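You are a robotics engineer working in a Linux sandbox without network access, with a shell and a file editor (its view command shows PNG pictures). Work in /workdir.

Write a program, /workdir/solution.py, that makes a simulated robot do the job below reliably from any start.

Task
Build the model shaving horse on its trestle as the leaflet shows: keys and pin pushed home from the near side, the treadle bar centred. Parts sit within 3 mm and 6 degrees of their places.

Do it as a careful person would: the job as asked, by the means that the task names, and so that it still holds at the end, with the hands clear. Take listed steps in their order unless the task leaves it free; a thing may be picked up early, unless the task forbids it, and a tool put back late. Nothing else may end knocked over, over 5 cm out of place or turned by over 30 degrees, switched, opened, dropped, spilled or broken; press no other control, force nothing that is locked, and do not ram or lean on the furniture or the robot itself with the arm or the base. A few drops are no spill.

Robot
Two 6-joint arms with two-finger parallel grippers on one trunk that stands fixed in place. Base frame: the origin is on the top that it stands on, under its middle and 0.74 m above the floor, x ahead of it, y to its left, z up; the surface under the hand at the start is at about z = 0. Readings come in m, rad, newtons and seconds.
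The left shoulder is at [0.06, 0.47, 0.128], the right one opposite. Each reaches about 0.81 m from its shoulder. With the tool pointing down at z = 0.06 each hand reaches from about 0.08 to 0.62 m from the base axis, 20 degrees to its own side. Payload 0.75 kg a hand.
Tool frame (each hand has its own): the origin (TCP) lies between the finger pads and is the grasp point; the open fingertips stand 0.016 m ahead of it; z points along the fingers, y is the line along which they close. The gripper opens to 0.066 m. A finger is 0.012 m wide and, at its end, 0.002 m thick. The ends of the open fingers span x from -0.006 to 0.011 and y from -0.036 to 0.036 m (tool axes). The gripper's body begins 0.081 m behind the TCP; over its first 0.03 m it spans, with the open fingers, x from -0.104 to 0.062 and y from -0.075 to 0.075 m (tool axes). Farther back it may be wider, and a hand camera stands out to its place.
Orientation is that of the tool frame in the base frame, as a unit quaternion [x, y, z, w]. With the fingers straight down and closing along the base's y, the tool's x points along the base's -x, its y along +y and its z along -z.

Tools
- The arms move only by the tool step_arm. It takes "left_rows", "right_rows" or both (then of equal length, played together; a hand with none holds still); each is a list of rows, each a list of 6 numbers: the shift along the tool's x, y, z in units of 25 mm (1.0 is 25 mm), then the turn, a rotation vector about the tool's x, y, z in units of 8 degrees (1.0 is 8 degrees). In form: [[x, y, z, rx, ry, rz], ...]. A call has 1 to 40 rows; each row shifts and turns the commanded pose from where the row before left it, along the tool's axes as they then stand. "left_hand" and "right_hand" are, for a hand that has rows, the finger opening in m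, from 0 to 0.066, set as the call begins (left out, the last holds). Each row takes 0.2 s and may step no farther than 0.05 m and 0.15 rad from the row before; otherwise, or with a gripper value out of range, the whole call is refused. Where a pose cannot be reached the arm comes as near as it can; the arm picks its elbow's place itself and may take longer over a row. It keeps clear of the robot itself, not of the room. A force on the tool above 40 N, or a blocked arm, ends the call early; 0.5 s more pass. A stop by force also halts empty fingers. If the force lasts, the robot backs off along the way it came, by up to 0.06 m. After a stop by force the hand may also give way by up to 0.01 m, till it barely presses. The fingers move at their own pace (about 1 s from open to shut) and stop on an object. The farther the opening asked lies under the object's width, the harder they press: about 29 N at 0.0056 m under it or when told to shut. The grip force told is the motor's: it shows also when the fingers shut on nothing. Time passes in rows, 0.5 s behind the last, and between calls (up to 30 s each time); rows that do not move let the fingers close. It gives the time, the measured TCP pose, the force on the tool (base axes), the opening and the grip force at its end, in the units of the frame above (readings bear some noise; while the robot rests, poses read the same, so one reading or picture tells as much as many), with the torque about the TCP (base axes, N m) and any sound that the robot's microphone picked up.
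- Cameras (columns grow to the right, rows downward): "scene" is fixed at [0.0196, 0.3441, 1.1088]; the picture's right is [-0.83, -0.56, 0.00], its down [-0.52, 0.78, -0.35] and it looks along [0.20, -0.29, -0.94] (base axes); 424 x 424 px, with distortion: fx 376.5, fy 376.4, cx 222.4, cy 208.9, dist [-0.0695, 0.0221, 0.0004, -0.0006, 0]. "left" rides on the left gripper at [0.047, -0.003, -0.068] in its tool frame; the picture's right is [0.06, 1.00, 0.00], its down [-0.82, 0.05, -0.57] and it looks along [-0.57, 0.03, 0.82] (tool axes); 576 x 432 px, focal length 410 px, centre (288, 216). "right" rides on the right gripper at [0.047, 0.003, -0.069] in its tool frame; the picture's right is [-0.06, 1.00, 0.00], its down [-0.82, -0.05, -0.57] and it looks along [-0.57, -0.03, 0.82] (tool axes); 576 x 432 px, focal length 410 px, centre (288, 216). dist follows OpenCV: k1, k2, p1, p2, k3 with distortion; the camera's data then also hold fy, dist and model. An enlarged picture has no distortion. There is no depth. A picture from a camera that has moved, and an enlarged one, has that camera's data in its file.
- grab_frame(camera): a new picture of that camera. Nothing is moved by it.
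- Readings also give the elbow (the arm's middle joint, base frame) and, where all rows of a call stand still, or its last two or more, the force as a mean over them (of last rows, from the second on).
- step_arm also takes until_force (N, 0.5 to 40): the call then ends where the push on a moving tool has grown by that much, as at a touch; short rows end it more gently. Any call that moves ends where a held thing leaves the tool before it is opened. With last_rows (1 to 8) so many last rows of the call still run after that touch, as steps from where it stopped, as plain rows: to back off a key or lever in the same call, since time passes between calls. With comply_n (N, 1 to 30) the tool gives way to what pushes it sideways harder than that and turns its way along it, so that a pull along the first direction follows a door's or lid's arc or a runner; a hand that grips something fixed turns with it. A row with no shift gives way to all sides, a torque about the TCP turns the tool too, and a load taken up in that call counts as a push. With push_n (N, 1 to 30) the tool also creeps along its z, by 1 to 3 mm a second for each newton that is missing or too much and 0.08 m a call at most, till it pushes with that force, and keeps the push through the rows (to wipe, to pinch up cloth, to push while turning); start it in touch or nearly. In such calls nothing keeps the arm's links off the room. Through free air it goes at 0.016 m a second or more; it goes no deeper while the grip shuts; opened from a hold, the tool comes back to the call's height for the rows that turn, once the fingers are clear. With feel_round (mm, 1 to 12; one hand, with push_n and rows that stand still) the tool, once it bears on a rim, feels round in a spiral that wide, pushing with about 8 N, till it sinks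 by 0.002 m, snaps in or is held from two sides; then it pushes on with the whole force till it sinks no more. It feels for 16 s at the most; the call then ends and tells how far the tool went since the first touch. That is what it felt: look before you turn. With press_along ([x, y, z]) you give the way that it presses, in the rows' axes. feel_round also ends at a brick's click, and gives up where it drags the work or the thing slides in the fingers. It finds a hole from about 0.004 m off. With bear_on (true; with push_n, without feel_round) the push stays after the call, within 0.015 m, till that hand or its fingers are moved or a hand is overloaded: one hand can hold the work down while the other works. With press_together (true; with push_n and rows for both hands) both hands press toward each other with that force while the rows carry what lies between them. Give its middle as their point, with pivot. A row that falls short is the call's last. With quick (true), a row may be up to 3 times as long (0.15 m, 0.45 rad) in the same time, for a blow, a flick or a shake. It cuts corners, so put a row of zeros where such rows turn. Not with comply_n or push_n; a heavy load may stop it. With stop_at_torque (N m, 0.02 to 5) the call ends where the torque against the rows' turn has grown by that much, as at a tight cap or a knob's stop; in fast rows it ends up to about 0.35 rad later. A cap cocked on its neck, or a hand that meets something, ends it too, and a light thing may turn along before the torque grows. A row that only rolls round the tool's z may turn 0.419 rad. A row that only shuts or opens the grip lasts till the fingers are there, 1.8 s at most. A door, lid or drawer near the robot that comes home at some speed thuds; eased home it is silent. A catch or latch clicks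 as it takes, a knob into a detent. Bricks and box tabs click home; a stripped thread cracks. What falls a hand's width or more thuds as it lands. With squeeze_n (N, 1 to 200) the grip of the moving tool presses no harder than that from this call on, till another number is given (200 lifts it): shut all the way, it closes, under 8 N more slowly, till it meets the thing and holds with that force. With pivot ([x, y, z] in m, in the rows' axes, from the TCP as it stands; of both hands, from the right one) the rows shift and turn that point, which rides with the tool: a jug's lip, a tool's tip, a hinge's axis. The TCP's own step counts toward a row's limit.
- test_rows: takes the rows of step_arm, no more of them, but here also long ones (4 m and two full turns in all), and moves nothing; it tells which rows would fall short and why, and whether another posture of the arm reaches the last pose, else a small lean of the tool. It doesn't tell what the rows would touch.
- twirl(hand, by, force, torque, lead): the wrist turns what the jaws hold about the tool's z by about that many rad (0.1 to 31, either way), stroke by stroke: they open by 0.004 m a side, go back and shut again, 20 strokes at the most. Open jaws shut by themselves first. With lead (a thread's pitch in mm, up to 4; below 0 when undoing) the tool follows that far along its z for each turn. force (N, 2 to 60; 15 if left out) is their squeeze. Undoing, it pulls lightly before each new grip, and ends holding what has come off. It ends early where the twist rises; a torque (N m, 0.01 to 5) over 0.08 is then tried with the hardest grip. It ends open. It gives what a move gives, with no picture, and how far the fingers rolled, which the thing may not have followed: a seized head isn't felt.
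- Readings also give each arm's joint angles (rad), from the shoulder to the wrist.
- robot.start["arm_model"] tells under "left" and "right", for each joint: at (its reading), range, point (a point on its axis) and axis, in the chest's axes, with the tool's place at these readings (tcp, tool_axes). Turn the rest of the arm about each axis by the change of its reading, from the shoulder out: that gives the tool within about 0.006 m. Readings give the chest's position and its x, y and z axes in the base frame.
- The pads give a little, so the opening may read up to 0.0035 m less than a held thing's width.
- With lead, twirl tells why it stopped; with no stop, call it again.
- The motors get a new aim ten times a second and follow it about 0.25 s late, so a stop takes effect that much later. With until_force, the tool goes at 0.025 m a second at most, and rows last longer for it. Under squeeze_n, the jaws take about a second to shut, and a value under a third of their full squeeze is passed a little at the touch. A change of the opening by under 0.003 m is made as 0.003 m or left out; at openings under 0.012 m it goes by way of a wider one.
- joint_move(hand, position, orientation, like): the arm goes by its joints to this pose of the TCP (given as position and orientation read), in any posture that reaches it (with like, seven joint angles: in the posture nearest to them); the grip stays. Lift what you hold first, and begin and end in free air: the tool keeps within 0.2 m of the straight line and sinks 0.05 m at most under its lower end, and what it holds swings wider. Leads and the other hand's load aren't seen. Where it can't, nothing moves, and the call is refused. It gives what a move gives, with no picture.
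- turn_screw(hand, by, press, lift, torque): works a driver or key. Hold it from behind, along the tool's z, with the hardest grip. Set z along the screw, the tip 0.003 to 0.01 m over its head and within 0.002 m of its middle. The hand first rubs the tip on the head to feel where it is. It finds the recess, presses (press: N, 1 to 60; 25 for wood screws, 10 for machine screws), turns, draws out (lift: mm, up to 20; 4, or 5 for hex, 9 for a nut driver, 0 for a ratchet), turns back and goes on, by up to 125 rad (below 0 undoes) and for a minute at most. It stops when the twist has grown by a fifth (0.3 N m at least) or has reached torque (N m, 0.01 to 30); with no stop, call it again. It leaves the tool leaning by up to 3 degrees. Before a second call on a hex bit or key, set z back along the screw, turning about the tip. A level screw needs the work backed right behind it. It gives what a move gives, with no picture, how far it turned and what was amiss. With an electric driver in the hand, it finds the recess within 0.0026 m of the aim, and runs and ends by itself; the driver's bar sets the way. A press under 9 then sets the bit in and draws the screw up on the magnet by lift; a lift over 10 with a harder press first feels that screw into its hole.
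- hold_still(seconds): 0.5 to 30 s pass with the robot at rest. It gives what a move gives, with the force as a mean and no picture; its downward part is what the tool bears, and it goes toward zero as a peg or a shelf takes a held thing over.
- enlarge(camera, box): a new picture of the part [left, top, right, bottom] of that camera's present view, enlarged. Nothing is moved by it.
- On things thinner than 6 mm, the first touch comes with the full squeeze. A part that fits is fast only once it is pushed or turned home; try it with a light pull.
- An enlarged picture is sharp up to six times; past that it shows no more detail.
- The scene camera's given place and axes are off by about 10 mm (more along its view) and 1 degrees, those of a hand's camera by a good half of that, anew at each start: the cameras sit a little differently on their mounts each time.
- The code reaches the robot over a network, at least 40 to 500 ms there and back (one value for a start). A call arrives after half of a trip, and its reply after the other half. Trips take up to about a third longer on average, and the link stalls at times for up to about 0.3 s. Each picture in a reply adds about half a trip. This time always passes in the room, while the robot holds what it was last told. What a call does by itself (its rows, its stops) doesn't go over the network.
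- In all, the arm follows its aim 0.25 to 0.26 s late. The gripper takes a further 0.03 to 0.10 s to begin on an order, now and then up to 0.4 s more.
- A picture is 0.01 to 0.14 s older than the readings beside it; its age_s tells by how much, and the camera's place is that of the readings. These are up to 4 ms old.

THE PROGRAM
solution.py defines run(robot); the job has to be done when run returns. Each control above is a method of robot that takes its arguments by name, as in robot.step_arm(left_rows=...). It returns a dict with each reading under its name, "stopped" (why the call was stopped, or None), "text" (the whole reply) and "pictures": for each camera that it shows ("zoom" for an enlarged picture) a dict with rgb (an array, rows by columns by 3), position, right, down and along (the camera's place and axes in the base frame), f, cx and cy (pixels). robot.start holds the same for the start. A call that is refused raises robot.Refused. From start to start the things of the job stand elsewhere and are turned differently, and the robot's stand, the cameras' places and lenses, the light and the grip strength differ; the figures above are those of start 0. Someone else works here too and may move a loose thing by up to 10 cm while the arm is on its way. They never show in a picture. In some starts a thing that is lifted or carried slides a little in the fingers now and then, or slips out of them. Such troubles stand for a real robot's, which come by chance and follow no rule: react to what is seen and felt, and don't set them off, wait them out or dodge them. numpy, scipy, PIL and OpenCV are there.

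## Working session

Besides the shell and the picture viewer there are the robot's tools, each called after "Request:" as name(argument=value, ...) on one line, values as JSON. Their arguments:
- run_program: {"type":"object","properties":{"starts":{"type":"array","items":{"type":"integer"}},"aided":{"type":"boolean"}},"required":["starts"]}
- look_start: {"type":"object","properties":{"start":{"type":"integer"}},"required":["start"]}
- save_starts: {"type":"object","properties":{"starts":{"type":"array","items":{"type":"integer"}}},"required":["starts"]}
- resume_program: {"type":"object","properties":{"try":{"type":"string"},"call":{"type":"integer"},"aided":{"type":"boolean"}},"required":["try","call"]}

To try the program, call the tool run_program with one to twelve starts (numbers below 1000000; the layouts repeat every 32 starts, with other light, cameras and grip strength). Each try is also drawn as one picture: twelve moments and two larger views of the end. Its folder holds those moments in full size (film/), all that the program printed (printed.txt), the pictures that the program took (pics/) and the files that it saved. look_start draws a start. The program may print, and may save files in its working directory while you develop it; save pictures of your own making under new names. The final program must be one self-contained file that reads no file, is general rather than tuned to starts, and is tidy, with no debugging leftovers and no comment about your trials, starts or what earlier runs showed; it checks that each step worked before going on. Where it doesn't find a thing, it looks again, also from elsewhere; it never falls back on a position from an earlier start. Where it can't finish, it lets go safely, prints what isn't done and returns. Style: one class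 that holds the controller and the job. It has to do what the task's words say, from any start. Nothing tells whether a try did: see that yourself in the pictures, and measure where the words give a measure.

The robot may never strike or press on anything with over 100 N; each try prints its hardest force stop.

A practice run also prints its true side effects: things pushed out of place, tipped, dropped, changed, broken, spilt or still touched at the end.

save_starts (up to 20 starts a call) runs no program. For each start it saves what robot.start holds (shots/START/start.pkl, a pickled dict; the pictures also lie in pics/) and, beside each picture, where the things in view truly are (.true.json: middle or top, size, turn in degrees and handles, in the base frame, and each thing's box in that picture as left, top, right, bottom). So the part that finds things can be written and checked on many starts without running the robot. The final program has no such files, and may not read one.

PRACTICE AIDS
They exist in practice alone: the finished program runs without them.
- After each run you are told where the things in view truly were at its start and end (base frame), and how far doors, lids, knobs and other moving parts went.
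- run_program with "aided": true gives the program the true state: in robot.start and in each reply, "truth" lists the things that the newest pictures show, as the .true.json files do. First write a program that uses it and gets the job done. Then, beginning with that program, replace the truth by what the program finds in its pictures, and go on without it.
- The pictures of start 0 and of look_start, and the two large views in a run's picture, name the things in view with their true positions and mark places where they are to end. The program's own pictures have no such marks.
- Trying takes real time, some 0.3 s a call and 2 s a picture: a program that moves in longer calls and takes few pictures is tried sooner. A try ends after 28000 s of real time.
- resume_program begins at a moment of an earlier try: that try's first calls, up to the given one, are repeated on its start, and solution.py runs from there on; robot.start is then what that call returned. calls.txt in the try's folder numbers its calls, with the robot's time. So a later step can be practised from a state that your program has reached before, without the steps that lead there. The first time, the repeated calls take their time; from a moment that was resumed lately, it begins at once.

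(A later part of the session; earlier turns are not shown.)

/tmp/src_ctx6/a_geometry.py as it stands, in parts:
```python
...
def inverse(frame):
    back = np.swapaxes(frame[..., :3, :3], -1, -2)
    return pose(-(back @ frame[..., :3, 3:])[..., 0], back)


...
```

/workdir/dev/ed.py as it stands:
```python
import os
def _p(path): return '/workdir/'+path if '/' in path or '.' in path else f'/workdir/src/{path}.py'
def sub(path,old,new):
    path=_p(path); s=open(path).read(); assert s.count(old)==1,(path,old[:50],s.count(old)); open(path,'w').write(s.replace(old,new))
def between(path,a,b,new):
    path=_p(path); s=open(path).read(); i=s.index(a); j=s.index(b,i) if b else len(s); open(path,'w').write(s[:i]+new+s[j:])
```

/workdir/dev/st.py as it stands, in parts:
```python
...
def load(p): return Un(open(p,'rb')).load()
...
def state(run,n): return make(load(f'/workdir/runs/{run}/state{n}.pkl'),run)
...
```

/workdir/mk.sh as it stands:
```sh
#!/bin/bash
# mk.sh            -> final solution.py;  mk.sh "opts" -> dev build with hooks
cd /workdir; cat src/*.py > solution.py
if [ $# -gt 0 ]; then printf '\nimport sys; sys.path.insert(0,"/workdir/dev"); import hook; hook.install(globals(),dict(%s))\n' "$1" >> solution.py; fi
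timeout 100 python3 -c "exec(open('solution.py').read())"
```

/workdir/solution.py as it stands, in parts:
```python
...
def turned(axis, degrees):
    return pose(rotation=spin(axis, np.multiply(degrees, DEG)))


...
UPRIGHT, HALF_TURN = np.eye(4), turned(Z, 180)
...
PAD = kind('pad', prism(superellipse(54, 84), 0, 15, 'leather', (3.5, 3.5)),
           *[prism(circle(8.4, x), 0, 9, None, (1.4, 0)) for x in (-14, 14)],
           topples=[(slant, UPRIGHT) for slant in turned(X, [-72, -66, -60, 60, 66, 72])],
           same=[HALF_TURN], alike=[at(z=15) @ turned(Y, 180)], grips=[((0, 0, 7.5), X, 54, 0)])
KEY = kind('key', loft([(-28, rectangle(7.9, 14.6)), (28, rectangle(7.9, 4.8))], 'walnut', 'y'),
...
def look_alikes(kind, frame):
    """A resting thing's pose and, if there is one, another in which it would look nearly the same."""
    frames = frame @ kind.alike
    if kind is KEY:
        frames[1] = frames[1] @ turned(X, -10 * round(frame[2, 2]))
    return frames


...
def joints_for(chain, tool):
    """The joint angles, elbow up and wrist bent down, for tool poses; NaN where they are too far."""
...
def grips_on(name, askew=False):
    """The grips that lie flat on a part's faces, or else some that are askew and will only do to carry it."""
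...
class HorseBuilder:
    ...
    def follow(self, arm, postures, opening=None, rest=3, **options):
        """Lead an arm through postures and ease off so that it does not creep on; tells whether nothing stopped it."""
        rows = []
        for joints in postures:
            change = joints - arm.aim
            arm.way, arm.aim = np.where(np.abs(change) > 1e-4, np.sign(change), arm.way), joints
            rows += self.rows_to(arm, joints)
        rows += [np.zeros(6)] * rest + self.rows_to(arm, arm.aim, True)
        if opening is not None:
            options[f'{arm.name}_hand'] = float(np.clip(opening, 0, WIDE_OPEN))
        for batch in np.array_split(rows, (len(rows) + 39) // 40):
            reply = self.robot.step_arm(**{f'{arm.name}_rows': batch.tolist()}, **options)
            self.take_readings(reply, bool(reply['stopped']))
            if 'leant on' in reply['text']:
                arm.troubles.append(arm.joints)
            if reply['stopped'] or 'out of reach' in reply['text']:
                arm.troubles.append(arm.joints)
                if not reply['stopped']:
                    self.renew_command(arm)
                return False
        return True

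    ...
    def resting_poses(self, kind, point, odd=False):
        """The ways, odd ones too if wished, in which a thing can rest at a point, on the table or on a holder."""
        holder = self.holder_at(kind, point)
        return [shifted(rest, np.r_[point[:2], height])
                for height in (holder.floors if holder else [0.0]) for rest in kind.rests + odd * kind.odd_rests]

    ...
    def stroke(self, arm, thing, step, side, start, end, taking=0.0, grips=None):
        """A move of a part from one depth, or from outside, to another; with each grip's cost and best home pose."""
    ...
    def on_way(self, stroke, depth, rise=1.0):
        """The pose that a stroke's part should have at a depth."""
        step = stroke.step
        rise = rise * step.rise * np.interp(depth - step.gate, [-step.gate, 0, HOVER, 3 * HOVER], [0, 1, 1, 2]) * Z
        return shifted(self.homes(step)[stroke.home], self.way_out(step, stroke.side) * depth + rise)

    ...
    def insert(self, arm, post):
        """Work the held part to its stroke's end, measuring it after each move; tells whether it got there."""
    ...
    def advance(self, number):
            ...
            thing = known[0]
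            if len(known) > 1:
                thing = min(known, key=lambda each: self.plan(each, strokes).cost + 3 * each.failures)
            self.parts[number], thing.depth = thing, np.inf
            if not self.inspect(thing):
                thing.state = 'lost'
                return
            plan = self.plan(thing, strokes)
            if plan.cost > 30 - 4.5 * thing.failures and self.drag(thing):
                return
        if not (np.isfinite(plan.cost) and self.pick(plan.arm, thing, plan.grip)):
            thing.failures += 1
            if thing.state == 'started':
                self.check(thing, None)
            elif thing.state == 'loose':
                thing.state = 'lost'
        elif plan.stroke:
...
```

```bash
cd /workdir; W=140 ./lg 054_start637 1050 4000 '===|< pick False|< insert|check |plan|STOP|> put_down|find |< drag' | grep -v "find_depth" | head -90; echo; W=140 ./lg 054_start639 0 4000 '===|STOP|stopped' | awk '{ if ($2=="===") printf "%s:%s ", $1,$5; else print }' | cut -c1-1500
```

```text
1051 check head:built@[33.5 4.7 16.7] depth -0.2 (7s)
1052 === checkpoint 1052 key
1060 plan key:loose@[36.4 -34.5 1.2] R cost 7.2 at [0. -22. 13.] z [-0.3 0. -1.] w 8 relay 
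1075 > put_down R
1086 === checkpoint 1086 key
1089 plan key:loose@[18.2 -7.7 0.5] L cost 3.1 at [0. -25.4 12.6] z [-0.2 -0. -1.] w 8 side 1 end 0 
1148 < insert (82s)
1154 check key:started@[33.8 6. 19.4] depth 0.7 
1155 === checkpoint 1155 key
1173 check key:built@[33.8 5.8 19.3] depth 0.1 
1174 === checkpoint 1174 seat
1179 plan seat:loose@[47.7 -37.6 0.] R cost 1.7 at [0. 0. 20.] z [0. 0. -1.] w 58 side 1 end 0 
1205 < insert False (24s)
1206 > put_down R
1230 === checkpoint 1230 seat
1233 plan seat:loose@[47. -37.2 0.] R cost 1.7 at [0. 0. 20.] z [0. -0. -1.] w 58 side 1 end 0 
1281 < insert (45s)
1287 check seat:built@[32.1 -10.5 10.7] depth 0.4 
1288 === checkpoint 1288 pad
1293 plan pad:loose@[14.2 7.8 0.] R cost 2.7 at [0. 6.5 18.8] z [-0.4 0.3 -0.9] w 54 side 1 end 0 
1313 STOP stopped in row 16 (right hand): the held thing left the tool; the commanded pose is now the Ad one
1317 === checkpoint 1317 pad
1323 find False pad:loose 
1374 find False pad:loose (10s)
1423 find pad:loose@[38.5 -18.4 2.] 
1427 === checkpoint 1427 pad
1433 find False pad:loose 
1482 find False pad:loose (6s)
1530 find pad:loose@[38.1 -18.5 0.5] (6s)
1534 === checkpoint 1534 pad
1540 find False pad:loose 
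1591 find False pad:loose 
1638 find False pad:loose 
1684 find False pad:loose 
1733 find False pad:loose 
1734 === checkpoint 1734 pad
1783 find False pad:loose 
1831 find False pad:loose 
1832 === checkpoint 1832 pad
1880 find False pad:loose 
1926 find False pad:loose 
1927 === checkpoint 1927 pad
1975 find False pad:loose 
2022 find False pad:loose 
2023 === checkpoint 2023 pad
2071 find False pad:loose 
2118 find False pad:loose 
2119 === checkpoint 2119 pad
2166 find False pad:loose 
2215 find False pad:loose 
2216 === checkpoint 2216 pad
2264 find False pad:loose 
2312 find False pad:loose 
2313 === checkpoint 2313 pad
2362 find False pad:loose 
2410 find False pad:loose 
2411 === checkpoint 2411 pad
2461 find False pad:loose 
2510 find False pad:loose 
2511 === checkpoint 2511 pad
2559 find False pad:loose 
2608 find False pad:loose 
2609 === checkpoint 2609 pad
2656 find False pad:loose 
2705 find False pad:loose 
2706 === checkpoint 2706 pad
2754 find False pad:loose 
2801 find False pad:loose 
2802 === checkpoint 2802 pad
2850 find False pad:loose 
2898 find False pad:loose 
2899 === checkpoint 2899 pad
2947 find False pad:loose 
2995 find False pad:loose 
2996 === checkpoint 2996 pad
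3043 find False pad:loose 
3090 find False pad:loose 
3091 === checkpoint 3091 pad
3137 find False pad:loose 
3183 find False pad:loose 
3184 === checkpoint 3184 pad
3232 find False pad:loose 
3279 find False pad:loose 

95:riser 134:riser 233:riser 318:riser 385:bridge 456:key 558:key 581:key 702:key 719:lever 756:lever 845:pin 939:pin 993:treadle 1027:treadle 1092:treadle 1204:treadle 1309:head 1378:key 1412:key 1513:key 1562:key 1611:key 1632:key 1685:key 1707:key 1758:key 1774 STOP stopped in row 6 (left hand): the force on the tool passed its limit at 47 N (the readings are from after the stop); the commanded
1777:key 1828:key 1849 STOP stopped in row 28 (left hand): the force on the tool passed its limit at 40 N (the readings are from after the stop); the commande
1852:key 1907:key 1924 STOP stopped in row 17 (left hand): the force on the tool passed its limit at 40 N (the readings are from after the stop); the commande
1927:key 1972:key 2071:key 2096:seat 2125:seat 2145 STOP stopped in row 10 (left hand): the held thing left the tool; the commanded pose is now the Ad one
2155:seat 2220:pad 2314:key 2336:key 2370 stopped
```

```bash
cd /workdir && W=170 ./lg 054_start637 1420 1535 | grep -v glide | head -20;  python3 -c "
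import pickle
t=pickle.load(open('runs/054_start637/truth1427.pkl','rb')); t=t['things'] if isinstance(t,dict) else t
print([x for x in t if 'pad' in x['name']])"; W=150 ./lg 054_start639 1560 2080 '===|< pick False|< insert|check |plan|STOP|> put_down|pinch' | head -50; ./pic 054_start637 3 1320 1323 1426 1430 1533 1537
```

```text
1423 find pad:loose@[38.5 -18.4 2.] 
1423 < search (117s)
1423 > inspect pad:loose@[38.5 -18.4 2.]
1426 locate #225 sh 0.24 there False m 9 d [0.8 -0.2 -0.1][0.9 1.3 0.2] arm [-0.7 0.1 0.7][-0. -0. 0.] 
1426 locate #226 sh 0.30 there False m 10 d [0.7 0.7 0.1][1. 2.2 1.8] arm [-1.1 -0.6 0.1][-0.3 0.1 -0.1] 
1426 < inspect False 
1427 === checkpoint 1427 pad
1427 > search pad:lost@[38.5 -18.4 2.]
1433 find False pad:loose 
1482 find False pad:loose (6s)
1530 find pad:loose@[38.1 -18.5 0.5] (6s)
1530 < search (96s)
1530 > inspect pad:loose@[38.1 -18.5 0.5]
1533 locate #227 sh 0.36 there False m 14 d [0.3 0.8 -0.][-1.4 -0.2 -0.4] arm [-0.2 -1. 0.4][-0.1 0.1 0.] 
1533 locate #228 sh 0.28 there False m 12 d [-0. 0.5 0.][-0.3 -0.2 0.1] arm [0. -0.4 -0.4][-0.1 0. -0.] 
1533 < inspect False 
1534 === checkpoint 1534 pad
1534 > search pad:lost@[38.1 -18.5 0.5]
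[{'name': 'green leather seat pad', 'centre': [0.381, -0.184, 0.021], 'size': [0.054, 0.084, 0.015], 'yaw': 156.0, 'tilt': 139, 'foot_top_z': [-0.002, 0.045]}]
1562 === checkpoint 1562 key
1567 plan key:loose@[30.6 32.2 0.5] L cost 9.4 at [0. -20.7 9.1] z [-0.6 -0.1 -0.8] w 8 side 1 end 15 (7s)
1590 > put_down L
1611 === checkpoint 1611 key
1616 plan key:loose@[36.2 32.6 0.5] L cost 9.4 at [0. -20.7 9.1] z [-0.4 -0.4 -0.8] w 8 side 1 end 15 
1616 plan_drag L cost 4.8 shift [-7. -12.1 0.] at [36.2 32.7 2.5] z [-0. 0. -1.] (42s)
1632 === checkpoint 1632 key
1641 plan key:loose@[30.5 20.8 0.5] L cost 9.6 at [0. -20.7 9.1] z [-0.4 -0.4 -0.8] w 8 side 1 end 15 
1664 > put_down L
1685 === checkpoint 1685 key
1690 plan key:loose@[34.8 31.8 0.5] L cost 9.2 at [0. -19.5 11.3] z [-0.5 -0.4 -0.8] w 8 side 1 end 15 
1690 plan_drag L cost 4.8 shift [-2.5 4.3 0.] at [34.9 31.7 2.5] z [-0. 0. -1.] (45s)
1707 === checkpoint 1707 key
1716 plan key:loose@[33. 35.5 0.5] L cost 9.3 at [0. -19.5 11.3] z [-0.5 -0.3 -0.8] w 8 side 1 end 15 
1737 > put_down L
1758 === checkpoint 1758 key
1763 plan key:loose@[30.6 34.5 0.5] L cost 9.9 at [0. -20.7 9.1] z [-0.5 -0.2 -0.8] w 8 side 1 end 15 
1763 plan_drag L cost 4.8 shift [1.6 -8.9 0.] at [30.7 34.6 2.5] z [-0. -0. -1.] (64s)
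1774 STOP stopped in row 6 (left hand): the force on the tool passed its limit at 47 N (the readings are from after the stop); the commanded pose is n
1777 === checkpoint 1777 key
1786 plan key:loose@[30.6 34.4 0.5] L cost 9.5 at [0. -19.5 11.3] z [-0.5 -0.2 -0.8] w 8 side 1 end 15 
1807 > put_down L
1828 === checkpoint 1828 key
1833 plan key:loose@[35.3 50. 0.5] L cost 9.1 at [0. -19.5 11.3] z [-0.4 0.4 -0.8] w 8 side 1 end 15 
1833 plan_drag L cost 4.8 shift [9. 0. 0.] at [35.3 50.1 2.5] z [-0. 0. -1.] (47s)
1849 STOP stopped in row 28 (left hand): the force on the tool passed its limit at 40 N (the readings are from after the stop); the commanded pose is 
1852 === checkpoint 1852 key
1861 plan key:loose@[35.3 49.9 0.5] L cost 9.4 at [0. -20.7 9.1] z [-0.4 0.4 -0.8] w 8 side 1 end 15 
1884 > put_down L
1907 === checkpoint 1907 key
1912 plan key:loose@[30.2 25.6 0.5] L cost 9.3 at [0. -19.5 11.3] z [-0.5 -0.2 -0.8] w 8 side 1 end 15 
1912 plan_drag L cost 4.8 shift [2.5 -4.3 0.] at [30.2 25.8 2.5] z [-0. -0. -1.] (65s)
1924 STOP stopped in row 17 (left hand): the force on the tool passed its limit at 40 N (the readings are from after the stop); the commanded pose is 
1927 === checkpoint 1927 key
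1936 plan key:loose@[30.4 25.3 0.4] L cost 13.4 at [-13. -20. 0.] z [-0. 0. -1.] w 13 relay 
1953 > put_down L
1972 === checkpoint 1972 key
1977 plan key:loose@[25.1 12.8 0.4] R cost 7.1 at [-11.3 -26.5 0.] z [0. 0.5 -0.9] w 13 side 1 end 15 
2064 < insert (90s)
2070 check key:started@[42.7 0.2 19.4] depth 15.2 
2071 === checkpoint 2071 key
2071 > pinch key:started@[42.7 0.2 19.4]
/workdir/runs/054_start637/pics/1390_right.png
/workdir/runs/054_start637/pics/1393_right.png
/workdir/runs/054_start637/pics/1497_zoom.png
/workdir/runs/054_start637/pics/1501_right.png
/workdir/runs/054_start637/pics/1606_zoom.png
/workdir/runs/054_start637/pics/1610_right.png
```

View /tmp/m.png

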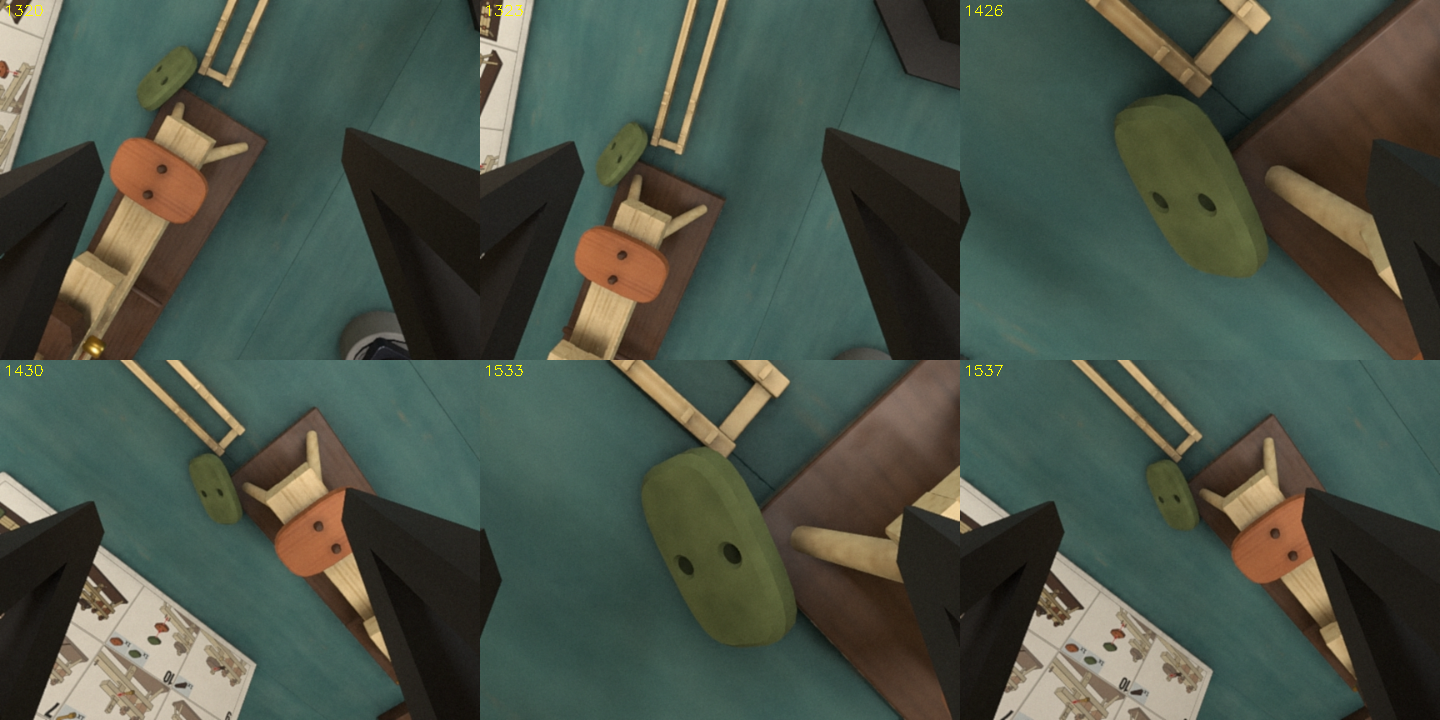

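```bash
cd /workdir && W=150 ./lg 054_start639 1378 1900 'well_held|look_on|< insert|travel|===|< put_down' | head -50; for r in runs/054_*; do tail -1 $r/log.txt; done
```

```text
1378 === checkpoint 1378 key
1411 < put_down (13s)
1412 === checkpoint 1412 key
1440 look_on eyes [4.6 -17.2 25.4] [15.9 -15.9 4.8] (9s)
1489 well_held False [0.4 1.8 -0.8][-4.8 0.1 0.1] 
1489 < insert False (64s)
1491 well_held False [0.4 1.8 -0.8][-4.8 0.1 0.1] 
1504 < put_down (17s)
1513 === checkpoint 1513 key
1539 look_on eyes [10.5 -18.2 9.4] [16.2 -16.2 1.2] (9s)
1539 travel False L 
1541 look_on eyes [-11.5 -19.9 1.2] [11.2 -19.5 4.8] (10s)
1541 travel False L 
1553 < put_down (13s)
1562 === checkpoint 1562 key
1584 well_held [-0. 2.9 2.7][0.3 -0.2 0.2] 
1588 look_on eyes [5.8 -21.7 4.8] [16.2 -16.2 1.2] (9s)
1588 travel False L 
1588 well_held [-0. 2.9 2.7][0.3 -0.2 0.2] 
1590 look_on eyes [-15.5 -26.8 1.6] [11.2 -19.5 4.8] (8s)
1590 travel False L 
1602 < put_down (12s)
1611 === checkpoint 1611 key
1632 === checkpoint 1632 key
1662 look_on eyes [5.8 -21.7 4.8] [15.9 -15.9 4.8] (8s)
1662 travel False L 
1664 look_on eyes [-15.2 -26.3 6.4] [15.2 -26.3 6.4] (8s)
1664 travel False L 
1676 < put_down (14s)
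1685 === checkpoint 1685 key
1707 === checkpoint 1707 key
1735 look_on eyes [11.2 -19.5 4.8] [14.9 -14.9 9.4] (8s)
1735 travel False L 
1737 look_on eyes [-6.3 -23.6 19.1] [11.2 -19.5 4.8] (7s)
1737 travel False L 
1749 < put_down (14s)
1758 === checkpoint 1758 key
1777 === checkpoint 1777 key
1805 look_on eyes [5.8 -21.7 4.8] [15.9 -15.9 4.8] (8s)
1805 travel False L 
1807 look_on eyes [5.9 -22.2 1.2] [15.9 -15.9 4.8] (8s)
1807 travel False L 
1819 < put_down (14s)
1828 === checkpoint 1828 key
1852 === checkpoint 1852 key
1882 look_on eyes [10.5 -18.2 9.4] [16.2 -16.2 1.2] (8s)
1882 travel False L 
1884 look_on eyes [5.8 -21.7 4.8] [14.9 -14.9 9.4] (6s)
1884 travel False L 
1898 < put_down (17s)
[1246 2489s] END
[1372 2708s] END
[1364 2871s] END
[1347 2728s] END
[1342 2662s] END
[1354 2656s] END
[1322 2578s] END
[1464 2818s] END
[3279 4078s] END
[2370 4501s] END
```

```bash
cd /workdir && python3 - <<'E'
import sys; sys.path.insert(0,'dev')
from ed import *
sub('j_work','''            arm.troubles.append(arm.joints)
            if (post or''','''            goal = joints_for(arm.chain, self.on_way(stroke, stroke.end) @ inverse(arm.grip))
            arm.troubles.append(arm.joints if post else np.nan_to_num(goal))
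            if (post or''')
sub('j_work','plan.cost > 30 - 4.5 * thing.failures and','plan.cost > 30 - 4.5 * max(thing.failures - thing.relays, 0) and')
sub('b_models','''           topples=[(slant, UPRIGHT) for slant in turned(X, [-72, -66, -60, 60, 66, 72])],
''','''           lands=turned(Y, [40, 90]), topples=[(slant, UPRIGHT) for slant in turned(X, [-72, -66, -60, 60, 66, 72])],
''')
E
cat > /tmp/t3.py <<'E'
import sys; sys.path.insert(0,'/workdir/dev')
from st import *
e=state('054_start637',1427); pad=[t for t in e.things if t.kind is PAD][0]
print(len(e.resting_poses(PAD,np.array([.38,-.18,.01]),True)),len(e.resting_poses(PAD,np.array([.38,-.18,.01]))),[f[2,3].round(3) for r in PAD.odd_rests for f in look_alikes(PAD,r)])
s=e.parts[10].stroke; arm=e.arms[0]; g=grips_on('key'); arm.grip=inverse(g.tools[3])
goal=joints_for(arm.chain,e.on_way(s,s.end)@inverse(arm.grip)); print(np.nan_to_num(goal),arm.joints.shape)
E
timeout 100 python3 /tmp/t3.py; awk 'length>120' src/*.py; ./mk.sh && cp solution.py dev/solution_055.py && rm -rf dev/src_055 && cp -r src dev/src_055; grep -nE "hook|open\(|pickle|truth|TODO" solution.py; python3 -m pyflakes solution.py 2>&1 | head; wc -l solution.py
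```

```text
3 1 [np.float64(0.015), np.float64(0.027), np.float64(0.027), np.float64(0.027)]
[ 1.42  0.51  1.9  -1.98  1.64 -0.73] (6,)
python3.13: No module named pyflakes
2473 solution.py
```

Request:
run_program(starts=[946429,337642,740996,437812,878986,119287,968699,475364,69153,342502])

```text
start 946429: the program ran to its end; ended at 3263 s after 1302 calls; force stops 0; side effects: none; picture: runs/055_start946429/film.png
truly, at the start (base frame, m): model trestle middle [0.328, 0.026, 0.064], turned -96.0 degrees; cherry riser middle [0.154, 0.363, 0.045], turned 90.0 degrees; cherry riser middle [0.538, 0.445, 0.045], turned -16.0 degrees; slotted bridge middle [0.314, 0.389, 0.01], turned -110.0 degrees; maple lever middle [0.447, 0.31, 0.105], turned -90.0 degrees; walnut horse head middle [0.449, -0.256, 0.011], turned 115.0 degrees; brass pivot pin middle [0.329, -0.221, 0.016], turned -90.0 degrees; walnut treadle bar middle [0.332, -0.263, 0.016], turned -90.0 degrees; tapered walnut key middle [0.163, -0.293, 0.005], turned 5.0 degrees; tapered walnut key middle [0.357, -0.343, 0.015], turned 109.0 degrees; tapered walnut key middle [0.248, -0.321, 0.005], turned 152.0 degrees; cherry seat board middle [0.47, -0.375, 0.007], turned 52.0 degrees; green leather seat pad middle [0.138, 0.08, 0.008], turned 54.0 degrees; pin rest middle [0.332, -0.305, 0.007], turned -90.0 degrees; paint carton middle [0.319, -0.655, 0.01], turned -86.0 degrees; tan card box left front ear middle [0.243, -0.666, 0.002], turned to -0.0 degrees (shut 90.0, open 0.0)
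truly, at the end (base frame, m): model trestle middle [0.328, 0.026, 0.064], turned -96.0 degrees; cherry riser middle [0.338, 0.12, 0.136], turned -96.0 degrees; cherry riser middle [0.344, 0.179, 0.137], turned -96.0 degrees; slotted bridge middle [0.336, 0.095, 0.147], turned -96.0 degrees; maple lever middle [0.332, 0.06, 0.116], turned -96.0 degrees; walnut horse head middle [0.331, 0.047, 0.178], turned -96.0 degrees; brass pivot pin middle [0.329, 0.06, 0.146], turned -96.0 degrees; walnut treadle bar middle [0.331, 0.061, 0.044], turned -96.0 degrees; tapered walnut key middle [0.339, 0.119, 0.162], turned -95.0 degrees; tapered walnut key middle [0.332, 0.059, 0.194], turned -96.0 degrees; tapered walnut key middle [0.345, 0.179, 0.163], turned -95.0 degrees; cherry seat board middle [0.315, -0.103, 0.114], turned 84.0 degrees; green leather seat pad middle [0.315, -0.103, 0.129], turned 84.0 degrees; pin rest middle [0.332, -0.305, 0.007], turned -90.0 degrees; slotted block middle [0.447, 0.37, 0.012], turned -90.0 degrees; paint carton middle [0.319, -0.655, 0.01], turned -86.0 degrees
truly, parts that move: tan card box left front ear turns from 90 (shut) to 0 (open) degrees: -0 at the start, -0 to -0 on the way, -0 at the end; tan card box inner wall turns from 90 (shut) to 0 (open) degrees: -0 at the start, -0 to -0 on the way, -0 at the end; tan card box wall top turns from 90 (shut) to 0 (open) degrees: -0 at the start, -0 to -0 on the way, -0 at the end
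The shaving horse is built.

start 337642: the program ran to its end; ended at 2674 s after 1232 calls; force stops 0; side effects: none; picture: runs/055_start337642/film.png
truly, at the start (base frame, m): model trestle middle [0.357, 0.039, 0.064], turned -92.0 degrees; cherry riser middle [0.664, 0.357, 0.045], turned -21.0 degrees; cherry riser middle [0.509, 0.271, 0.045], turned -62.0 degrees; slotted bridge middle [0.314, 0.387, 0.01], turned -81.0 degrees; maple lever middle [0.446, 0.349, 0.105], turned -96.0 degrees; walnut horse head middle [0.462, -0.267, 0.011], turned 126.0 degrees; brass pivot pin middle [0.336, -0.235, 0.016], turned -93.0 degrees; walnut treadle bar middle [0.337, -0.277, 0.016], turned -93.0 degrees; tapered walnut key middle [0.335, -0.319, 0.017], turned -93.0 degrees; tapered walnut key middle [0.144, -0.304, 0.005], turned 134.0 degrees; tapered walnut key middle [0.222, -0.477, 0.005], turned 59.0 degrees; cherry seat board middle [0.441, -0.39, 0.007], turned 88.0 degrees; green leather seat pad middle [0.179, 0.368, 0.008], turned 12.0 degrees; slotted block middle [0.452, 0.408, 0.012], turned -96.0 degrees; pin rest middle [0.335, -0.319, 0.007], turned -93.0 degrees; leaflet middle [0.636, -0.184, 0.133], turned -94.0 degrees
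truly, at the end (base frame, m): model trestle middle [0.357, 0.039, 0.064], turned -92.0 degrees; cherry riser middle [0.362, 0.133, 0.136], turned -93.0 degrees; cherry riser middle [0.364, 0.193, 0.137], turned -92.0 degrees; slotted bridge middle [0.361, 0.108, 0.147], turned -93.0 degrees; maple lever middle [0.359, 0.073, 0.116], turned -93.0 degrees; walnut horse head middle [0.359, 0.06, 0.178], turned -93.0 degrees; brass pivot pin middle [0.355, 0.073, 0.146], turned -92.0 degrees; walnut treadle bar middle [0.359, 0.075, 0.044], turned 87.0 degrees; tapered walnut key middle [0.36, 0.072, 0.194], turned -93.0 degrees; tapered walnut key middle [0.363, 0.133, 0.162], turned -92.0 degrees; tapered walnut key middle [0.366, 0.192, 0.163], turned -92.0 degrees; cherry seat board middle [0.352, -0.091, 0.114], turned 88.0 degrees; green leather seat pad middle [0.351, -0.091, 0.129], turned -92.0 degrees; pin rest middle [0.334, -0.32, 0.007], turned -93.0 degrees; slotted block middle [0.452, 0.408, 0.012], turned -96.0 degrees; paint carton middle [0.319, -0.655, 0.01], turned -86.0 degrees
truly, parts that move: tan card box left front ear turns from 90 (shut) to 0 (open) degrees: -0 at the start, -0 to -0 on the way, -0 at the end; tan card box inner wall turns from 90 (shut) to 0 (open) degrees: -0 at the start, -0 to -0 on the way, -0 at the end; tan card box wall top turns from 90 (shut) to 0 (open) degrees: -0 at the start, -0 to -0 on the way, -0 at the end; tan card box front wall turns from 90 (shut) to 0 (open) degrees: -0 at the start, -0 to -0 on the way, -0 at the end
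The shaving horse is built.

start 740996: the program ran to its end; ended at 3323 s after 1420 calls; force stops 0; side effects: none; picture: runs/055_start740996/film.png
truly, at the start (base frame, m): model trestle middle [0.352, 0.024, 0.064], turned -99.0 degrees; cherry riser middle [0.65, 0.325, 0.015], turned -148.0 degrees; cherry riser middle [0.62, 0.449, 0.045], turned 14.0 degrees; slotted bridge middle [0.4, 0.367, 0.01], turned -74.0 degrees; maple lever middle [0.584, 0.208, 0.105], turned -58.0 degrees; walnut horse head middle [0.19, -0.075, 0.011], turned -129.0 degrees; brass pivot pin middle [0.329, -0.221, 0.016], turned -90.0 degrees; walnut treadle bar middle [0.332, -0.263, 0.016], turned -90.0 degrees; tapered walnut key middle [0.389, -0.311, 0.005], turned -14.0 degrees; tapered walnut key middle [0.434, -0.392, 0.005], turned 29.0 degrees; cherry seat board middle [0.47, -0.292, 0.007], turned -89.0 degrees; green leather seat pad middle [0.197, 0.374, 0.008], turned 59.0 degrees; slotted block middle [0.553, 0.259, 0.012], turned -58.0 degrees; pin rest middle [0.332, -0.305, 0.007], turned -90.0 degrees; leaflet middle [0.638, -0.165, 0.133], turned -90.0 degrees
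truly, at the end (base frame, m): model trestle middle [0.352, 0.024, 0.064], turned -99.0 degrees; cherry riser middle [0.366, 0.117, 0.136], turned -99.0 degrees; cherry riser middle [0.376, 0.176, 0.137], turned -99.0 degrees; slotted bridge middle [0.363, 0.092, 0.147], turned -99.0 degrees; maple lever middle [0.357, 0.058, 0.116], turned -99.0 degrees; walnut horse head middle [0.355, 0.045, 0.178], turned -99.0 degrees; brass pivot pin middle [0.353, 0.058, 0.146], turned -99.0 degrees; walnut treadle bar middle [0.358, 0.058, 0.044], turned 82.0 degrees; tapered walnut key middle [0.377, 0.176, 0.163], turned -99.0 degrees; tapered walnut key middle [0.367, 0.117, 0.162], turned -99.0 degrees; tapered walnut key middle [0.358, 0.057, 0.194], turned -100.0 degrees; cherry seat board middle [0.332, -0.104, 0.114], turned -99.0 degrees; green leather seat pad middle [0.332, -0.104, 0.129], turned -99.0 degrees; pin rest middle [0.332, -0.306, 0.007], turned -90.0 degrees; slotted block middle [0.552, 0.259, 0.012], turned -59.0 degrees; paint carton middle [0.319, -0.655, 0.01], turned -86.0 degrees
truly, parts that move: tan card box left front ear turns from 90 (shut) to 0 (open) degrees: -0 at the start, -0 to -0 on the way, -0 at the end; tan card box inner wall turns from 90 (shut) to 0 (open) degrees: -0 at the start, -0 to -0 on the way, -0 at the end; tan card box wall top turns from 90 (shut) to 0 (open) degrees: -0 at the start, -0 to -0 on the way, -0 at the end; tan card box front wall turns from 90 (shut) to 0 (open) degrees: -0 at the start, -0 to -0 on the way, -0 at the end
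The shaving horse is built.

start 437812: the program ran to its end; ended at 2957 s after 1344 calls; force stops 0; side effects: none; picture: runs/055_start437812/film.png
truly, at the start (base frame, m): model trestle middle [0.276, -0.027, 0.064], turned -90.0 degrees; cherry riser middle [0.4, -0.012, 0.045], turned -116.0 degrees; cherry riser middle [0.119, 0.178, 0.045], turned -14.0 degrees; slotted bridge middle [0.274, 0.406, 0.01], turned 91.0 degrees; maple lever middle [0.414, 0.287, 0.105], turned -91.0 degrees; walnut horse head middle [0.42, -0.528, 0.011], turned -158.0 degrees; brass pivot pin middle [0.164, -0.28, 0.016], turned -54.0 degrees; walnut treadle bar middle [0.191, -0.312, 0.016], turned -54.0 degrees; tapered walnut key middle [0.423, -0.303, 0.005], turned -97.0 degrees; tapered walnut key middle [0.33, -0.46, 0.005], turned 43.0 degrees; cherry seat board middle [0.428, -0.388, 0.007], turned -1.0 degrees; green leather seat pad middle [0.51, 0.105, 0.008], turned 4.0 degrees; leaflet middle [0.585, -0.21, 0.133], turned -93.0 degrees; slotted block middle [0.415, 0.347, 0.012], turned -91.0 degrees; pin rest middle [0.215, -0.346, 0.007], turned -54.0 degrees
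truly, at the end (base frame, m): model trestle middle [0.276, -0.027, 0.064], turned -90.0 degrees; cherry riser middle [0.278, 0.128, 0.137], turned -91.0 degrees; cherry riser middle [0.277, 0.068, 0.136], turned -91.0 degrees; slotted bridge middle [0.277, 0.043, 0.147], turned -90.0 degrees; maple lever middle [0.276, 0.008, 0.116], turned -90.0 degrees; walnut horse head middle [0.277, -0.006, 0.178], turned -90.0 degrees; brass pivot pin middle [0.272, 0.008, 0.146], turned -90.0 degrees; walnut treadle bar middle [0.276, 0.008, 0.044], turned -90.0 degrees; tapered walnut key middle [0.277, 0.007, 0.194], turned -90.0 degrees; tapered walnut key middle [0.278, 0.127, 0.163], turned -90.0 degrees; tapered walnut key middle [0.276, 0.068, 0.162], turned -90.0 degrees; cherry seat board middle [0.275, -0.156, 0.114], turned 90.0 degrees; green leather seat pad middle [0.275, -0.156, 0.129], turned 89.0 degrees; slotted block middle [0.415, 0.347, 0.012], turned -91.0 degrees; pin rest middle [0.215, -0.346, 0.007], turned -54.0 degrees; leaflet middle [0.585, -0.21, 0.133], turned -93.0 degrees
truly, parts that move: tan card box inner wall turns from 90 (shut) to 0 (open) degrees: -0 at the start, -0 to -0 on the way, -0 at the end; tan card box left front ear turns from 90 (shut) to 0 (open) degrees: -0 at the start, -0 to -0 on the way, -0 at the end; tan card box wall top turns from 90 (shut) to 0 (open) degrees: -0 at the start, -0 to -0 on the way, -0 at the end
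The shaving horse is built.

start 878986: the program ran to its end; ended at 2881 s after 1365 calls; force stops 0; side effects: none; picture: runs/055_start878986/film.png
truly, at the start (base frame, m): model trestle middle [0.357, 0.039, 0.064], turned -92.0 degrees; cherry riser middle [0.664, 0.357, 0.045], turned -21.0 degrees; cherry riser middle [0.509, 0.271, 0.045], turned -62.0 degrees; slotted bridge middle [0.314, 0.387, 0.01], turned -81.0 degrees; maple lever middle [0.446, 0.349, 0.105], turned -96.0 degrees; walnut horse head middle [0.462, -0.267, 0.011], turned 126.0 degrees; brass pivot pin middle [0.336, -0.235, 0.016], turned -93.0 degrees; walnut treadle bar middle [0.337, -0.277, 0.016], turned -93.0 degrees; tapered walnut key middle [0.335, -0.319, 0.017], turned -93.0 degrees; tapered walnut key middle [0.144, -0.304, 0.005], turned 134.0 degrees; cherry seat board middle [0.441, -0.39, 0.007], turned 88.0 degrees; green leather seat pad middle [0.179, 0.368, 0.008], turned 12.0 degrees; pin rest middle [0.335, -0.319, 0.007], turned -93.0 degrees; leaflet middle [0.636, -0.184, 0.133], turned -94.0 degrees; slotted block middle [0.452, 0.408, 0.012], turned -96.0 degrees
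truly, at the end (base frame, m): model trestle middle [0.358, 0.039, 0.064], turned -92.0 degrees; cherry riser middle [0.361, 0.133, 0.136], turned -93.0 degrees; cherry riser middle [0.364, 0.193, 0.137], turned -93.0 degrees; slotted bridge middle [0.361, 0.108, 0.147], turned -93.0 degrees; maple lever middle [0.359, 0.073, 0.116], turned -92.0 degrees; walnut horse head middle [0.359, 0.06, 0.178], turned -93.0 degrees; brass pivot pin middle [0.355, 0.073, 0.146], turned -93.0 degrees; walnut treadle bar middle [0.36, 0.073, 0.044], turned 88.0 degrees; tapered walnut key middle [0.36, 0.073, 0.194], turned -92.0 degrees; tapered walnut key middle [0.362, 0.133, 0.162], turned -92.0 degrees; tapered walnut key middle [0.365, 0.193, 0.163], turned -91.0 degrees; cherry seat board middle [0.352, -0.09, 0.114], turned 88.0 degrees; green leather seat pad middle [0.352, -0.091, 0.129], turned 88.0 degrees; pin rest middle [0.334, -0.319, 0.007], turned -93.0 degrees; slotted block middle [0.452, 0.408, 0.012], turned -96.0 degrees; leaflet middle [0.636, -0.184, 0.133], turned -94.0 degrees
truly, parts that move: tan card box inner wall turns from 90 (shut) to 0 (open) degrees: -0 at the start, -0 to -0 on the way, -0 at the end
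The shaving horse is built.

start 119287: the program ran to its end; ended at 2697 s after 1276 calls; force stops 0; side effects: none; picture: runs/055_start119287/film.png
truly, at the start (base frame, m): model trestle middle [0.389, 0.025, 0.064], turned -86.0 degrees; cherry riser middle [0.612, 0.388, 0.045], turned 63.0 degrees; cherry riser middle [0.395, 0.359, 0.045], turned 5.0 degrees; slotted bridge middle [0.326, 0.396, 0.01], turned -96.0 degrees; maple lever middle [0.464, 0.297, 0.105], turned -86.0 degrees; walnut horse head middle [0.244, 0.002, 0.011], turned -88.0 degrees; brass pivot pin middle [0.373, -0.263, 0.016], turned -102.0 degrees; walnut treadle bar middle [0.367, -0.304, 0.016], turned -102.0 degrees; tapered walnut key middle [0.358, -0.345, 0.017], turned -102.0 degrees; tapered walnut key middle [0.349, -0.386, 0.017], turned -102.0 degrees; cherry seat board middle [0.574, -0.453, 0.007], turned 26.0 degrees; green leather seat pad middle [0.183, 0.197, 0.008], turned -16.0 degrees; slotted block middle [0.46, 0.357, 0.012], turned -86.0 degrees; pin rest middle [0.358, -0.345, 0.007], turned -102.0 degrees; leaflet middle [0.652, -0.142, 0.133], turned -90.0 degrees
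truly, at the end (base frame, m): model trestle middle [0.389, 0.025, 0.064], turned -86.0 degrees; cherry riser middle [0.382, 0.119, 0.136], turned -86.0 degrees; cherry riser middle [0.378, 0.179, 0.137], turned -86.0 degrees; slotted bridge middle [0.384, 0.094, 0.147], turned -86.0 degrees; maple lever middle [0.386, 0.059, 0.116], turned -86.0 degrees; walnut horse head middle [0.387, 0.046, 0.178], turned -86.0 degrees; brass pivot pin middle [0.383, 0.059, 0.146], turned -86.0 degrees; walnut treadle bar middle [0.385, 0.06, 0.044], turned -86.0 degrees; tapered walnut key middle [0.383, 0.119, 0.162], turned -86.0 degrees; tapered walnut key middle [0.387, 0.059, 0.194], turned -86.0 degrees; tapered walnut key middle [0.379, 0.179, 0.163], turned -86.0 degrees; cherry seat board middle [0.398, -0.105, 0.114], turned -86.0 degrees; green leather seat pad middle [0.398, -0.104, 0.129], turned -86.0 degrees; pin rest middle [0.358, -0.346, 0.007], turned -102.0 degrees; slotted block middle [0.46, 0.357, 0.012], turned -85.0 degrees; paint carton middle [0.319, -0.655, 0.01], turned -86.0 degrees
truly, parts that move: tan card box left front ear turns from 90 (shut) to 0 (open) degrees: -0 at the start, -0 to -0 on the way, -0 at the end; tan card box inner wall turns from 90 (shut) to 0 (open) degrees: -0 at the start, -0 to -0 on the way, -0 at the end; tan card box wall top turns from 90 (shut) to 0 (open) degrees: -0 at the start, -0 to -0 on the way, -0 at the end; tan card box front wall turns from 90 (shut) to 0 (open) degrees: -0 at the start, -0 to -0 on the way, -0 at the end
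The shaving horse is built.

start 968699: the program ran to its end; ended at 3130 s after 1423 calls; force stops 0; side effects: none; picture: runs/055_start968699/film.png
truly, at the start (base frame, m): model trestle middle [0.298, 0.024, 0.064], turned -87.0 degrees; cherry riser middle [0.605, 0.177, 0.045], turned -4.0 degrees; cherry riser middle [0.112, 0.108, 0.045], turned 23.0 degrees; slotted bridge middle [0.288, 0.362, 0.01], turned -96.0 degrees; maple lever middle [0.402, 0.352, 0.105], turned -101.0 degrees; walnut horse head middle [0.391, -0.485, 0.011], turned -104.0 degrees; brass pivot pin middle [0.279, -0.221, 0.016], turned -90.0 degrees; walnut treadle bar middle [0.282, -0.263, 0.016], turned -90.0 degrees; tapered walnut key middle [0.128, -0.286, 0.005], turned 155.0 degrees; tapered walnut key middle [0.363, -0.393, 0.005], turned -114.0 degrees; tapered walnut key middle [0.268, -0.379, 0.017], turned 53.0 degrees; cherry seat board middle [0.447, -0.372, 0.007], turned 163.0 degrees; green leather seat pad middle [0.063, 0.215, 0.008], turned -114.0 degrees; pin rest middle [0.282, -0.305, 0.007], turned -90.0 degrees; leaflet middle [0.529, -0.075, 0.133], turned -92.0 degrees; slotted block middle [0.414, 0.411, 0.012], turned -101.0 degrees
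truly, at the end (base frame, m): model trestle middle [0.298, 0.024, 0.064], turned -87.0 degrees; cherry riser middle [0.293, 0.118, 0.136], turned -87.0 degrees; cherry riser middle [0.291, 0.178, 0.137], turned -87.0 degrees; slotted bridge middle [0.295, 0.093, 0.147], turned -87.0 degrees; maple lever middle [0.297, 0.058, 0.116], turned -87.0 degrees; walnut horse head middle [0.297, 0.044, 0.178], turned -87.0 degrees; brass pivot pin middle [0.292, 0.058, 0.146], turned -87.0 degrees; walnut treadle bar middle [0.297, 0.06, 0.044], turned 93.0 degrees; tapered walnut key middle [0.297, 0.057, 0.194], turned -87.0 degrees; tapered walnut key middle [0.291, 0.178, 0.163], turned -87.0 degrees; tapered walnut key middle [0.295, 0.117, 0.162], turned -87.0 degrees; cherry seat board middle [0.305, -0.106, 0.114], turned -87.0 degrees; green leather seat pad middle [0.305, -0.106, 0.129], turned -87.0 degrees; slotted block middle [0.414, 0.411, 0.012], turned -101.0 degrees; pin rest middle [0.281, -0.308, 0.007], turned -90.0 degrees; paint carton middle [0.269, -0.655, 0.01], turned -86.0 degrees
truly, parts that move: tan card box left front ear turns from 90 (shut) to 0 (open) degrees: -0 at the start, -0 to -0 on the way, -0 at the end; tan card box inner wall turns from 90 (shut) to 0 (open) degrees: -0 at the start, -0 to -0 on the way, -0 at the end; tan card box wall top turns from 90 (shut) to 0 (open) degrees: -0 at the start, -0 to -0 on the way, -0 at the end
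The shaving horse is built.

start 475364: the program ran to its end; ended at 5607 s after 2705 calls; force stops 9, the hardest at 53 N; side effects: none; picture: runs/055_start475364/film.png
truly, at the start (base frame, m): model trestle middle [0.352, 0.024, 0.064], turned -99.0 degrees; cherry riser middle [0.65, 0.325, 0.015], turned -148.0 degrees; cherry riser middle [0.62, 0.449, 0.045], turned 14.0 degrees; slotted bridge middle [0.4, 0.367, 0.01], turned -74.0 degrees; maple lever middle [0.585, 0.208, 0.105], turned -58.0 degrees; walnut horse head middle [0.19, -0.075, 0.011], turned -129.0 degrees; brass pivot pin middle [0.329, -0.221, 0.016], turned -90.0 degrees; walnut treadle bar middle [0.332, -0.263, 0.016], turned -90.0 degrees; tapered walnut key middle [0.389, -0.311, 0.005], turned -14.0 degrees; tapered walnut key middle [0.434, -0.392, 0.005], turned 29.0 degrees; tapered walnut key middle [0.175, -0.391, 0.005], turned 32.0 degrees; cherry seat board middle [0.47, -0.292, 0.007], turned -89.0 degrees; green leather seat pad middle [0.197, 0.374, 0.008], turned 59.0 degrees; slotted block middle [0.553, 0.259, 0.012], turned -58.0 degrees; pin rest middle [0.332, -0.305, 0.007], turned -90.0 degrees; leaflet middle [0.638, -0.165, 0.133], turned -90.0 degrees
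truly, at the end (base frame, m): model trestle middle [0.352, 0.024, 0.064], turned -99.0 degrees; cherry riser middle [0.367, 0.117, 0.136], turned -99.0 degrees; cherry riser middle [0.376, 0.176, 0.137], turned -99.0 degrees; slotted bridge middle [0.363, 0.092, 0.147], turned -99.0 degrees; maple lever middle [0.357, 0.058, 0.116], turned -99.0 degrees; walnut horse head middle [0.356, 0.044, 0.178], turned -99.0 degrees; brass pivot pin middle [0.353, 0.058, 0.146], turned -98.0 degrees; walnut treadle bar middle [0.357, 0.058, 0.044], turned 81.0 degrees; tapered walnut key middle [0.365, 0.116, 0.162], turned -99.0 degrees; tapered walnut key middle [0.373, 0.176, 0.163], turned -98.0 degrees; tapered walnut key middle [0.181, -0.451, 0.004], turned -101.0 degrees; cherry seat board middle [0.47, -0.292, 0.007], turned -89.0 degrees; green leather seat pad middle [0.197, 0.374, 0.008], turned 59.0 degrees; pin rest middle [0.332, -0.305, 0.007], turned -90.0 degrees; slotted block middle [0.553, 0.259, 0.012], turned -58.0 degrees; paint carton middle [0.319, -0.655, 0.01], turned -86.0 degrees
truly, parts that move: tan card box inner wall turns from 90 (shut) to 0 (open) degrees: -0 at the start, -0 to -0 on the way, -0 at the end; tan card box left front ear turns from 90 (shut) to 0 (open) degrees: -0 at the start, -0 to -0 on the way, -0 at the end; tan card box wall top turns from 90 (shut) to 0 (open) degrees: -0 at the start, -0 to -0 on the way, -0 at the end; tan card box front wall turns from 90 (shut) to 0 (open) degrees: -0 at the start, -0 to -0 on the way, -0 at the end; tan card box right front ear turns from 90 (shut) to 0 (open) degrees: -0 at the start, -0 to -0 on the way, -0 at the end
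Not in place: key, seat, pad.

start 69153: the program ran to its end; ended at 2845 s after 1241 calls; force stops 0; side effects: none; picture: runs/055_start69153/film.png
truly, at the start (base frame, m): model trestle middle [0.353, 0.033, 0.064], turned -94.0 degrees; cherry riser middle [0.583, 0.315, 0.045], turned 92.0 degrees; cherry riser middle [0.625, 0.397, 0.045], turned 83.0 degrees; slotted bridge middle [0.283, 0.464, 0.01], turned -90.0 degrees; maple lever middle [0.391, 0.346, 0.105], turned -84.0 degrees; walnut horse head middle [0.459, -0.24, 0.011], turned -1.0 degrees; brass pivot pin middle [0.338, -0.221, 0.016], turned -92.0 degrees; walnut treadle bar middle [0.34, -0.263, 0.016], turned -92.0 degrees; tapered walnut key middle [0.227, -0.292, 0.005], turned 68.0 degrees; tapered walnut key middle [0.441, -0.473, 0.005], turned 116.0 degrees; tapered walnut key middle [0.149, -0.342, 0.005], turned 118.0 degrees; cherry seat board middle [0.452, -0.393, 0.007], turned -177.0 degrees; green leather seat pad middle [0.095, 0.291, 0.008], turned -31.0 degrees; pin rest middle [0.338, -0.305, 0.007], turned -92.0 degrees; leaflet middle [0.634, -0.104, 0.133], turned -86.0 degrees; slotted block middle [0.384, 0.406, 0.012], turned -84.0 degrees
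truly, at the end (base frame, m): model trestle middle [0.353, 0.033, 0.064], turned -94.0 degrees; cherry riser middle [0.364, 0.187, 0.137], turned -94.0 degrees; cherry riser middle [0.36, 0.127, 0.136], turned -94.0 degrees; slotted bridge middle [0.359, 0.101, 0.147], turned -94.0 degrees; maple lever middle [0.356, 0.066, 0.116], turned -94.0 degrees; walnut horse head middle [0.356, 0.053, 0.178], turned -94.0 degrees; brass pivot pin middle [0.353, 0.067, 0.146], turned -93.0 degrees; walnut treadle bar middle [0.354, 0.067, 0.044], turned 86.0 degrees; tapered walnut key middle [0.361, 0.126, 0.162], turned -94.0 degrees; tapered walnut key middle [0.365, 0.186, 0.163], turned -94.0 degrees; tapered walnut key middle [0.357, 0.066, 0.194], turned -94.0 degrees; cherry seat board middle [0.344, -0.096, 0.114], turned -94.0 degrees; green leather seat pad middle [0.344, -0.096, 0.129], turned 86.0 degrees; slotted block middle [0.384, 0.406, 0.012], turned -84.0 degrees; pin rest middle [0.338, -0.305, 0.007], turned -92.0 degrees; paint carton middle [0.319, -0.655, 0.01], turned -86.0 degrees
truly, parts that move: tan card box inner wall turns from 90 (shut) to 0 (open) degrees: -0 at the start, -0 to -0 on the way, -0 at the end
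The shaving horse is built.

start 342502: the program ran to its end; ended at 2661 s after 1262 calls; force stops 0; side effects: none; picture: runs/055_start342502/film.png
truly, at the start (base frame, m): model trestle middle [0.402, 0.037, 0.064], turned -90.0 degrees; cherry riser middle [0.64, 0.337, 0.045], turned -1.0 degrees; cherry riser middle [0.253, 0.144, 0.045], turned -135.0 degrees; slotted bridge middle [0.282, 0.439, 0.01], turned -53.0 degrees; maple lever middle [0.433, 0.324, 0.105], turned -93.0 degrees; walnut horse head middle [0.257, -0.155, 0.011], turned -164.0 degrees; brass pivot pin middle [0.32, -0.231, 0.016], turned -86.0 degrees; walnut treadle bar middle [0.327, -0.272, 0.016], turned -86.0 degrees; tapered walnut key middle [0.162, -0.313, 0.005], turned 90.0 degrees; tapered walnut key middle [0.445, -0.23, 0.005], turned -22.0 degrees; tapered walnut key middle [0.399, -0.445, 0.005], turned -126.0 degrees; cherry seat board middle [0.484, -0.418, 0.007], turned -12.0 degrees; green leather seat pad middle [0.147, 0.164, 0.008], turned 162.0 degrees; pin rest middle [0.33, -0.314, 0.007], turned -86.0 degrees; leaflet middle [0.647, -0.104, 0.133], turned -90.0 degrees; slotted block middle [0.436, 0.384, 0.012], turned -93.0 degrees
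truly, at the end (base frame, m): model trestle middle [0.402, 0.037, 0.064], turned -90.0 degrees; cherry riser middle [0.402, 0.132, 0.136], turned -89.0 degrees; cherry riser middle [0.401, 0.192, 0.137], turned -89.0 degrees; slotted bridge middle [0.402, 0.106, 0.147], turned -89.0 degrees; maple lever middle [0.402, 0.072, 0.116], turned -89.0 degrees; walnut horse head middle [0.403, 0.058, 0.178], turned -89.0 degrees; brass pivot pin middle [0.398, 0.071, 0.146], turned -89.0 degrees; walnut treadle bar middle [0.402, 0.072, 0.044], turned -89.0 degrees; tapered walnut key middle [0.403, 0.071, 0.194], turned -91.0 degrees; tapered walnut key middle [0.403, 0.131, 0.162], turned -89.0 degrees; tapered walnut key middle [0.402, 0.191, 0.163], turned -89.0 degrees; cherry seat board middle [0.404, -0.093, 0.114], turned -89.0 degrees; green leather seat pad middle [0.403, -0.092, 0.129], turned 91.0 degrees; pin rest middle [0.33, -0.314, 0.007], turned -86.0 degrees; slotted block middle [0.436, 0.384, 0.012], turned -93.0 degrees
truly, parts that move: tan card box left front ear turns from 90 (shut) to 0 (open) degrees: -0 at the start, -0 to -0 on the way, -0 at the end; tan card box inner wall turns from 90 (shut) to 0 (open) degrees: -0 at the start, -0 to -0 on the way, -0 at the end; tan card box wall top turns from 90 (shut) to 0 (open) degrees: -0 at the start, -0 to -0 on the way, -0 at the end
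The shaving horse is built.
```

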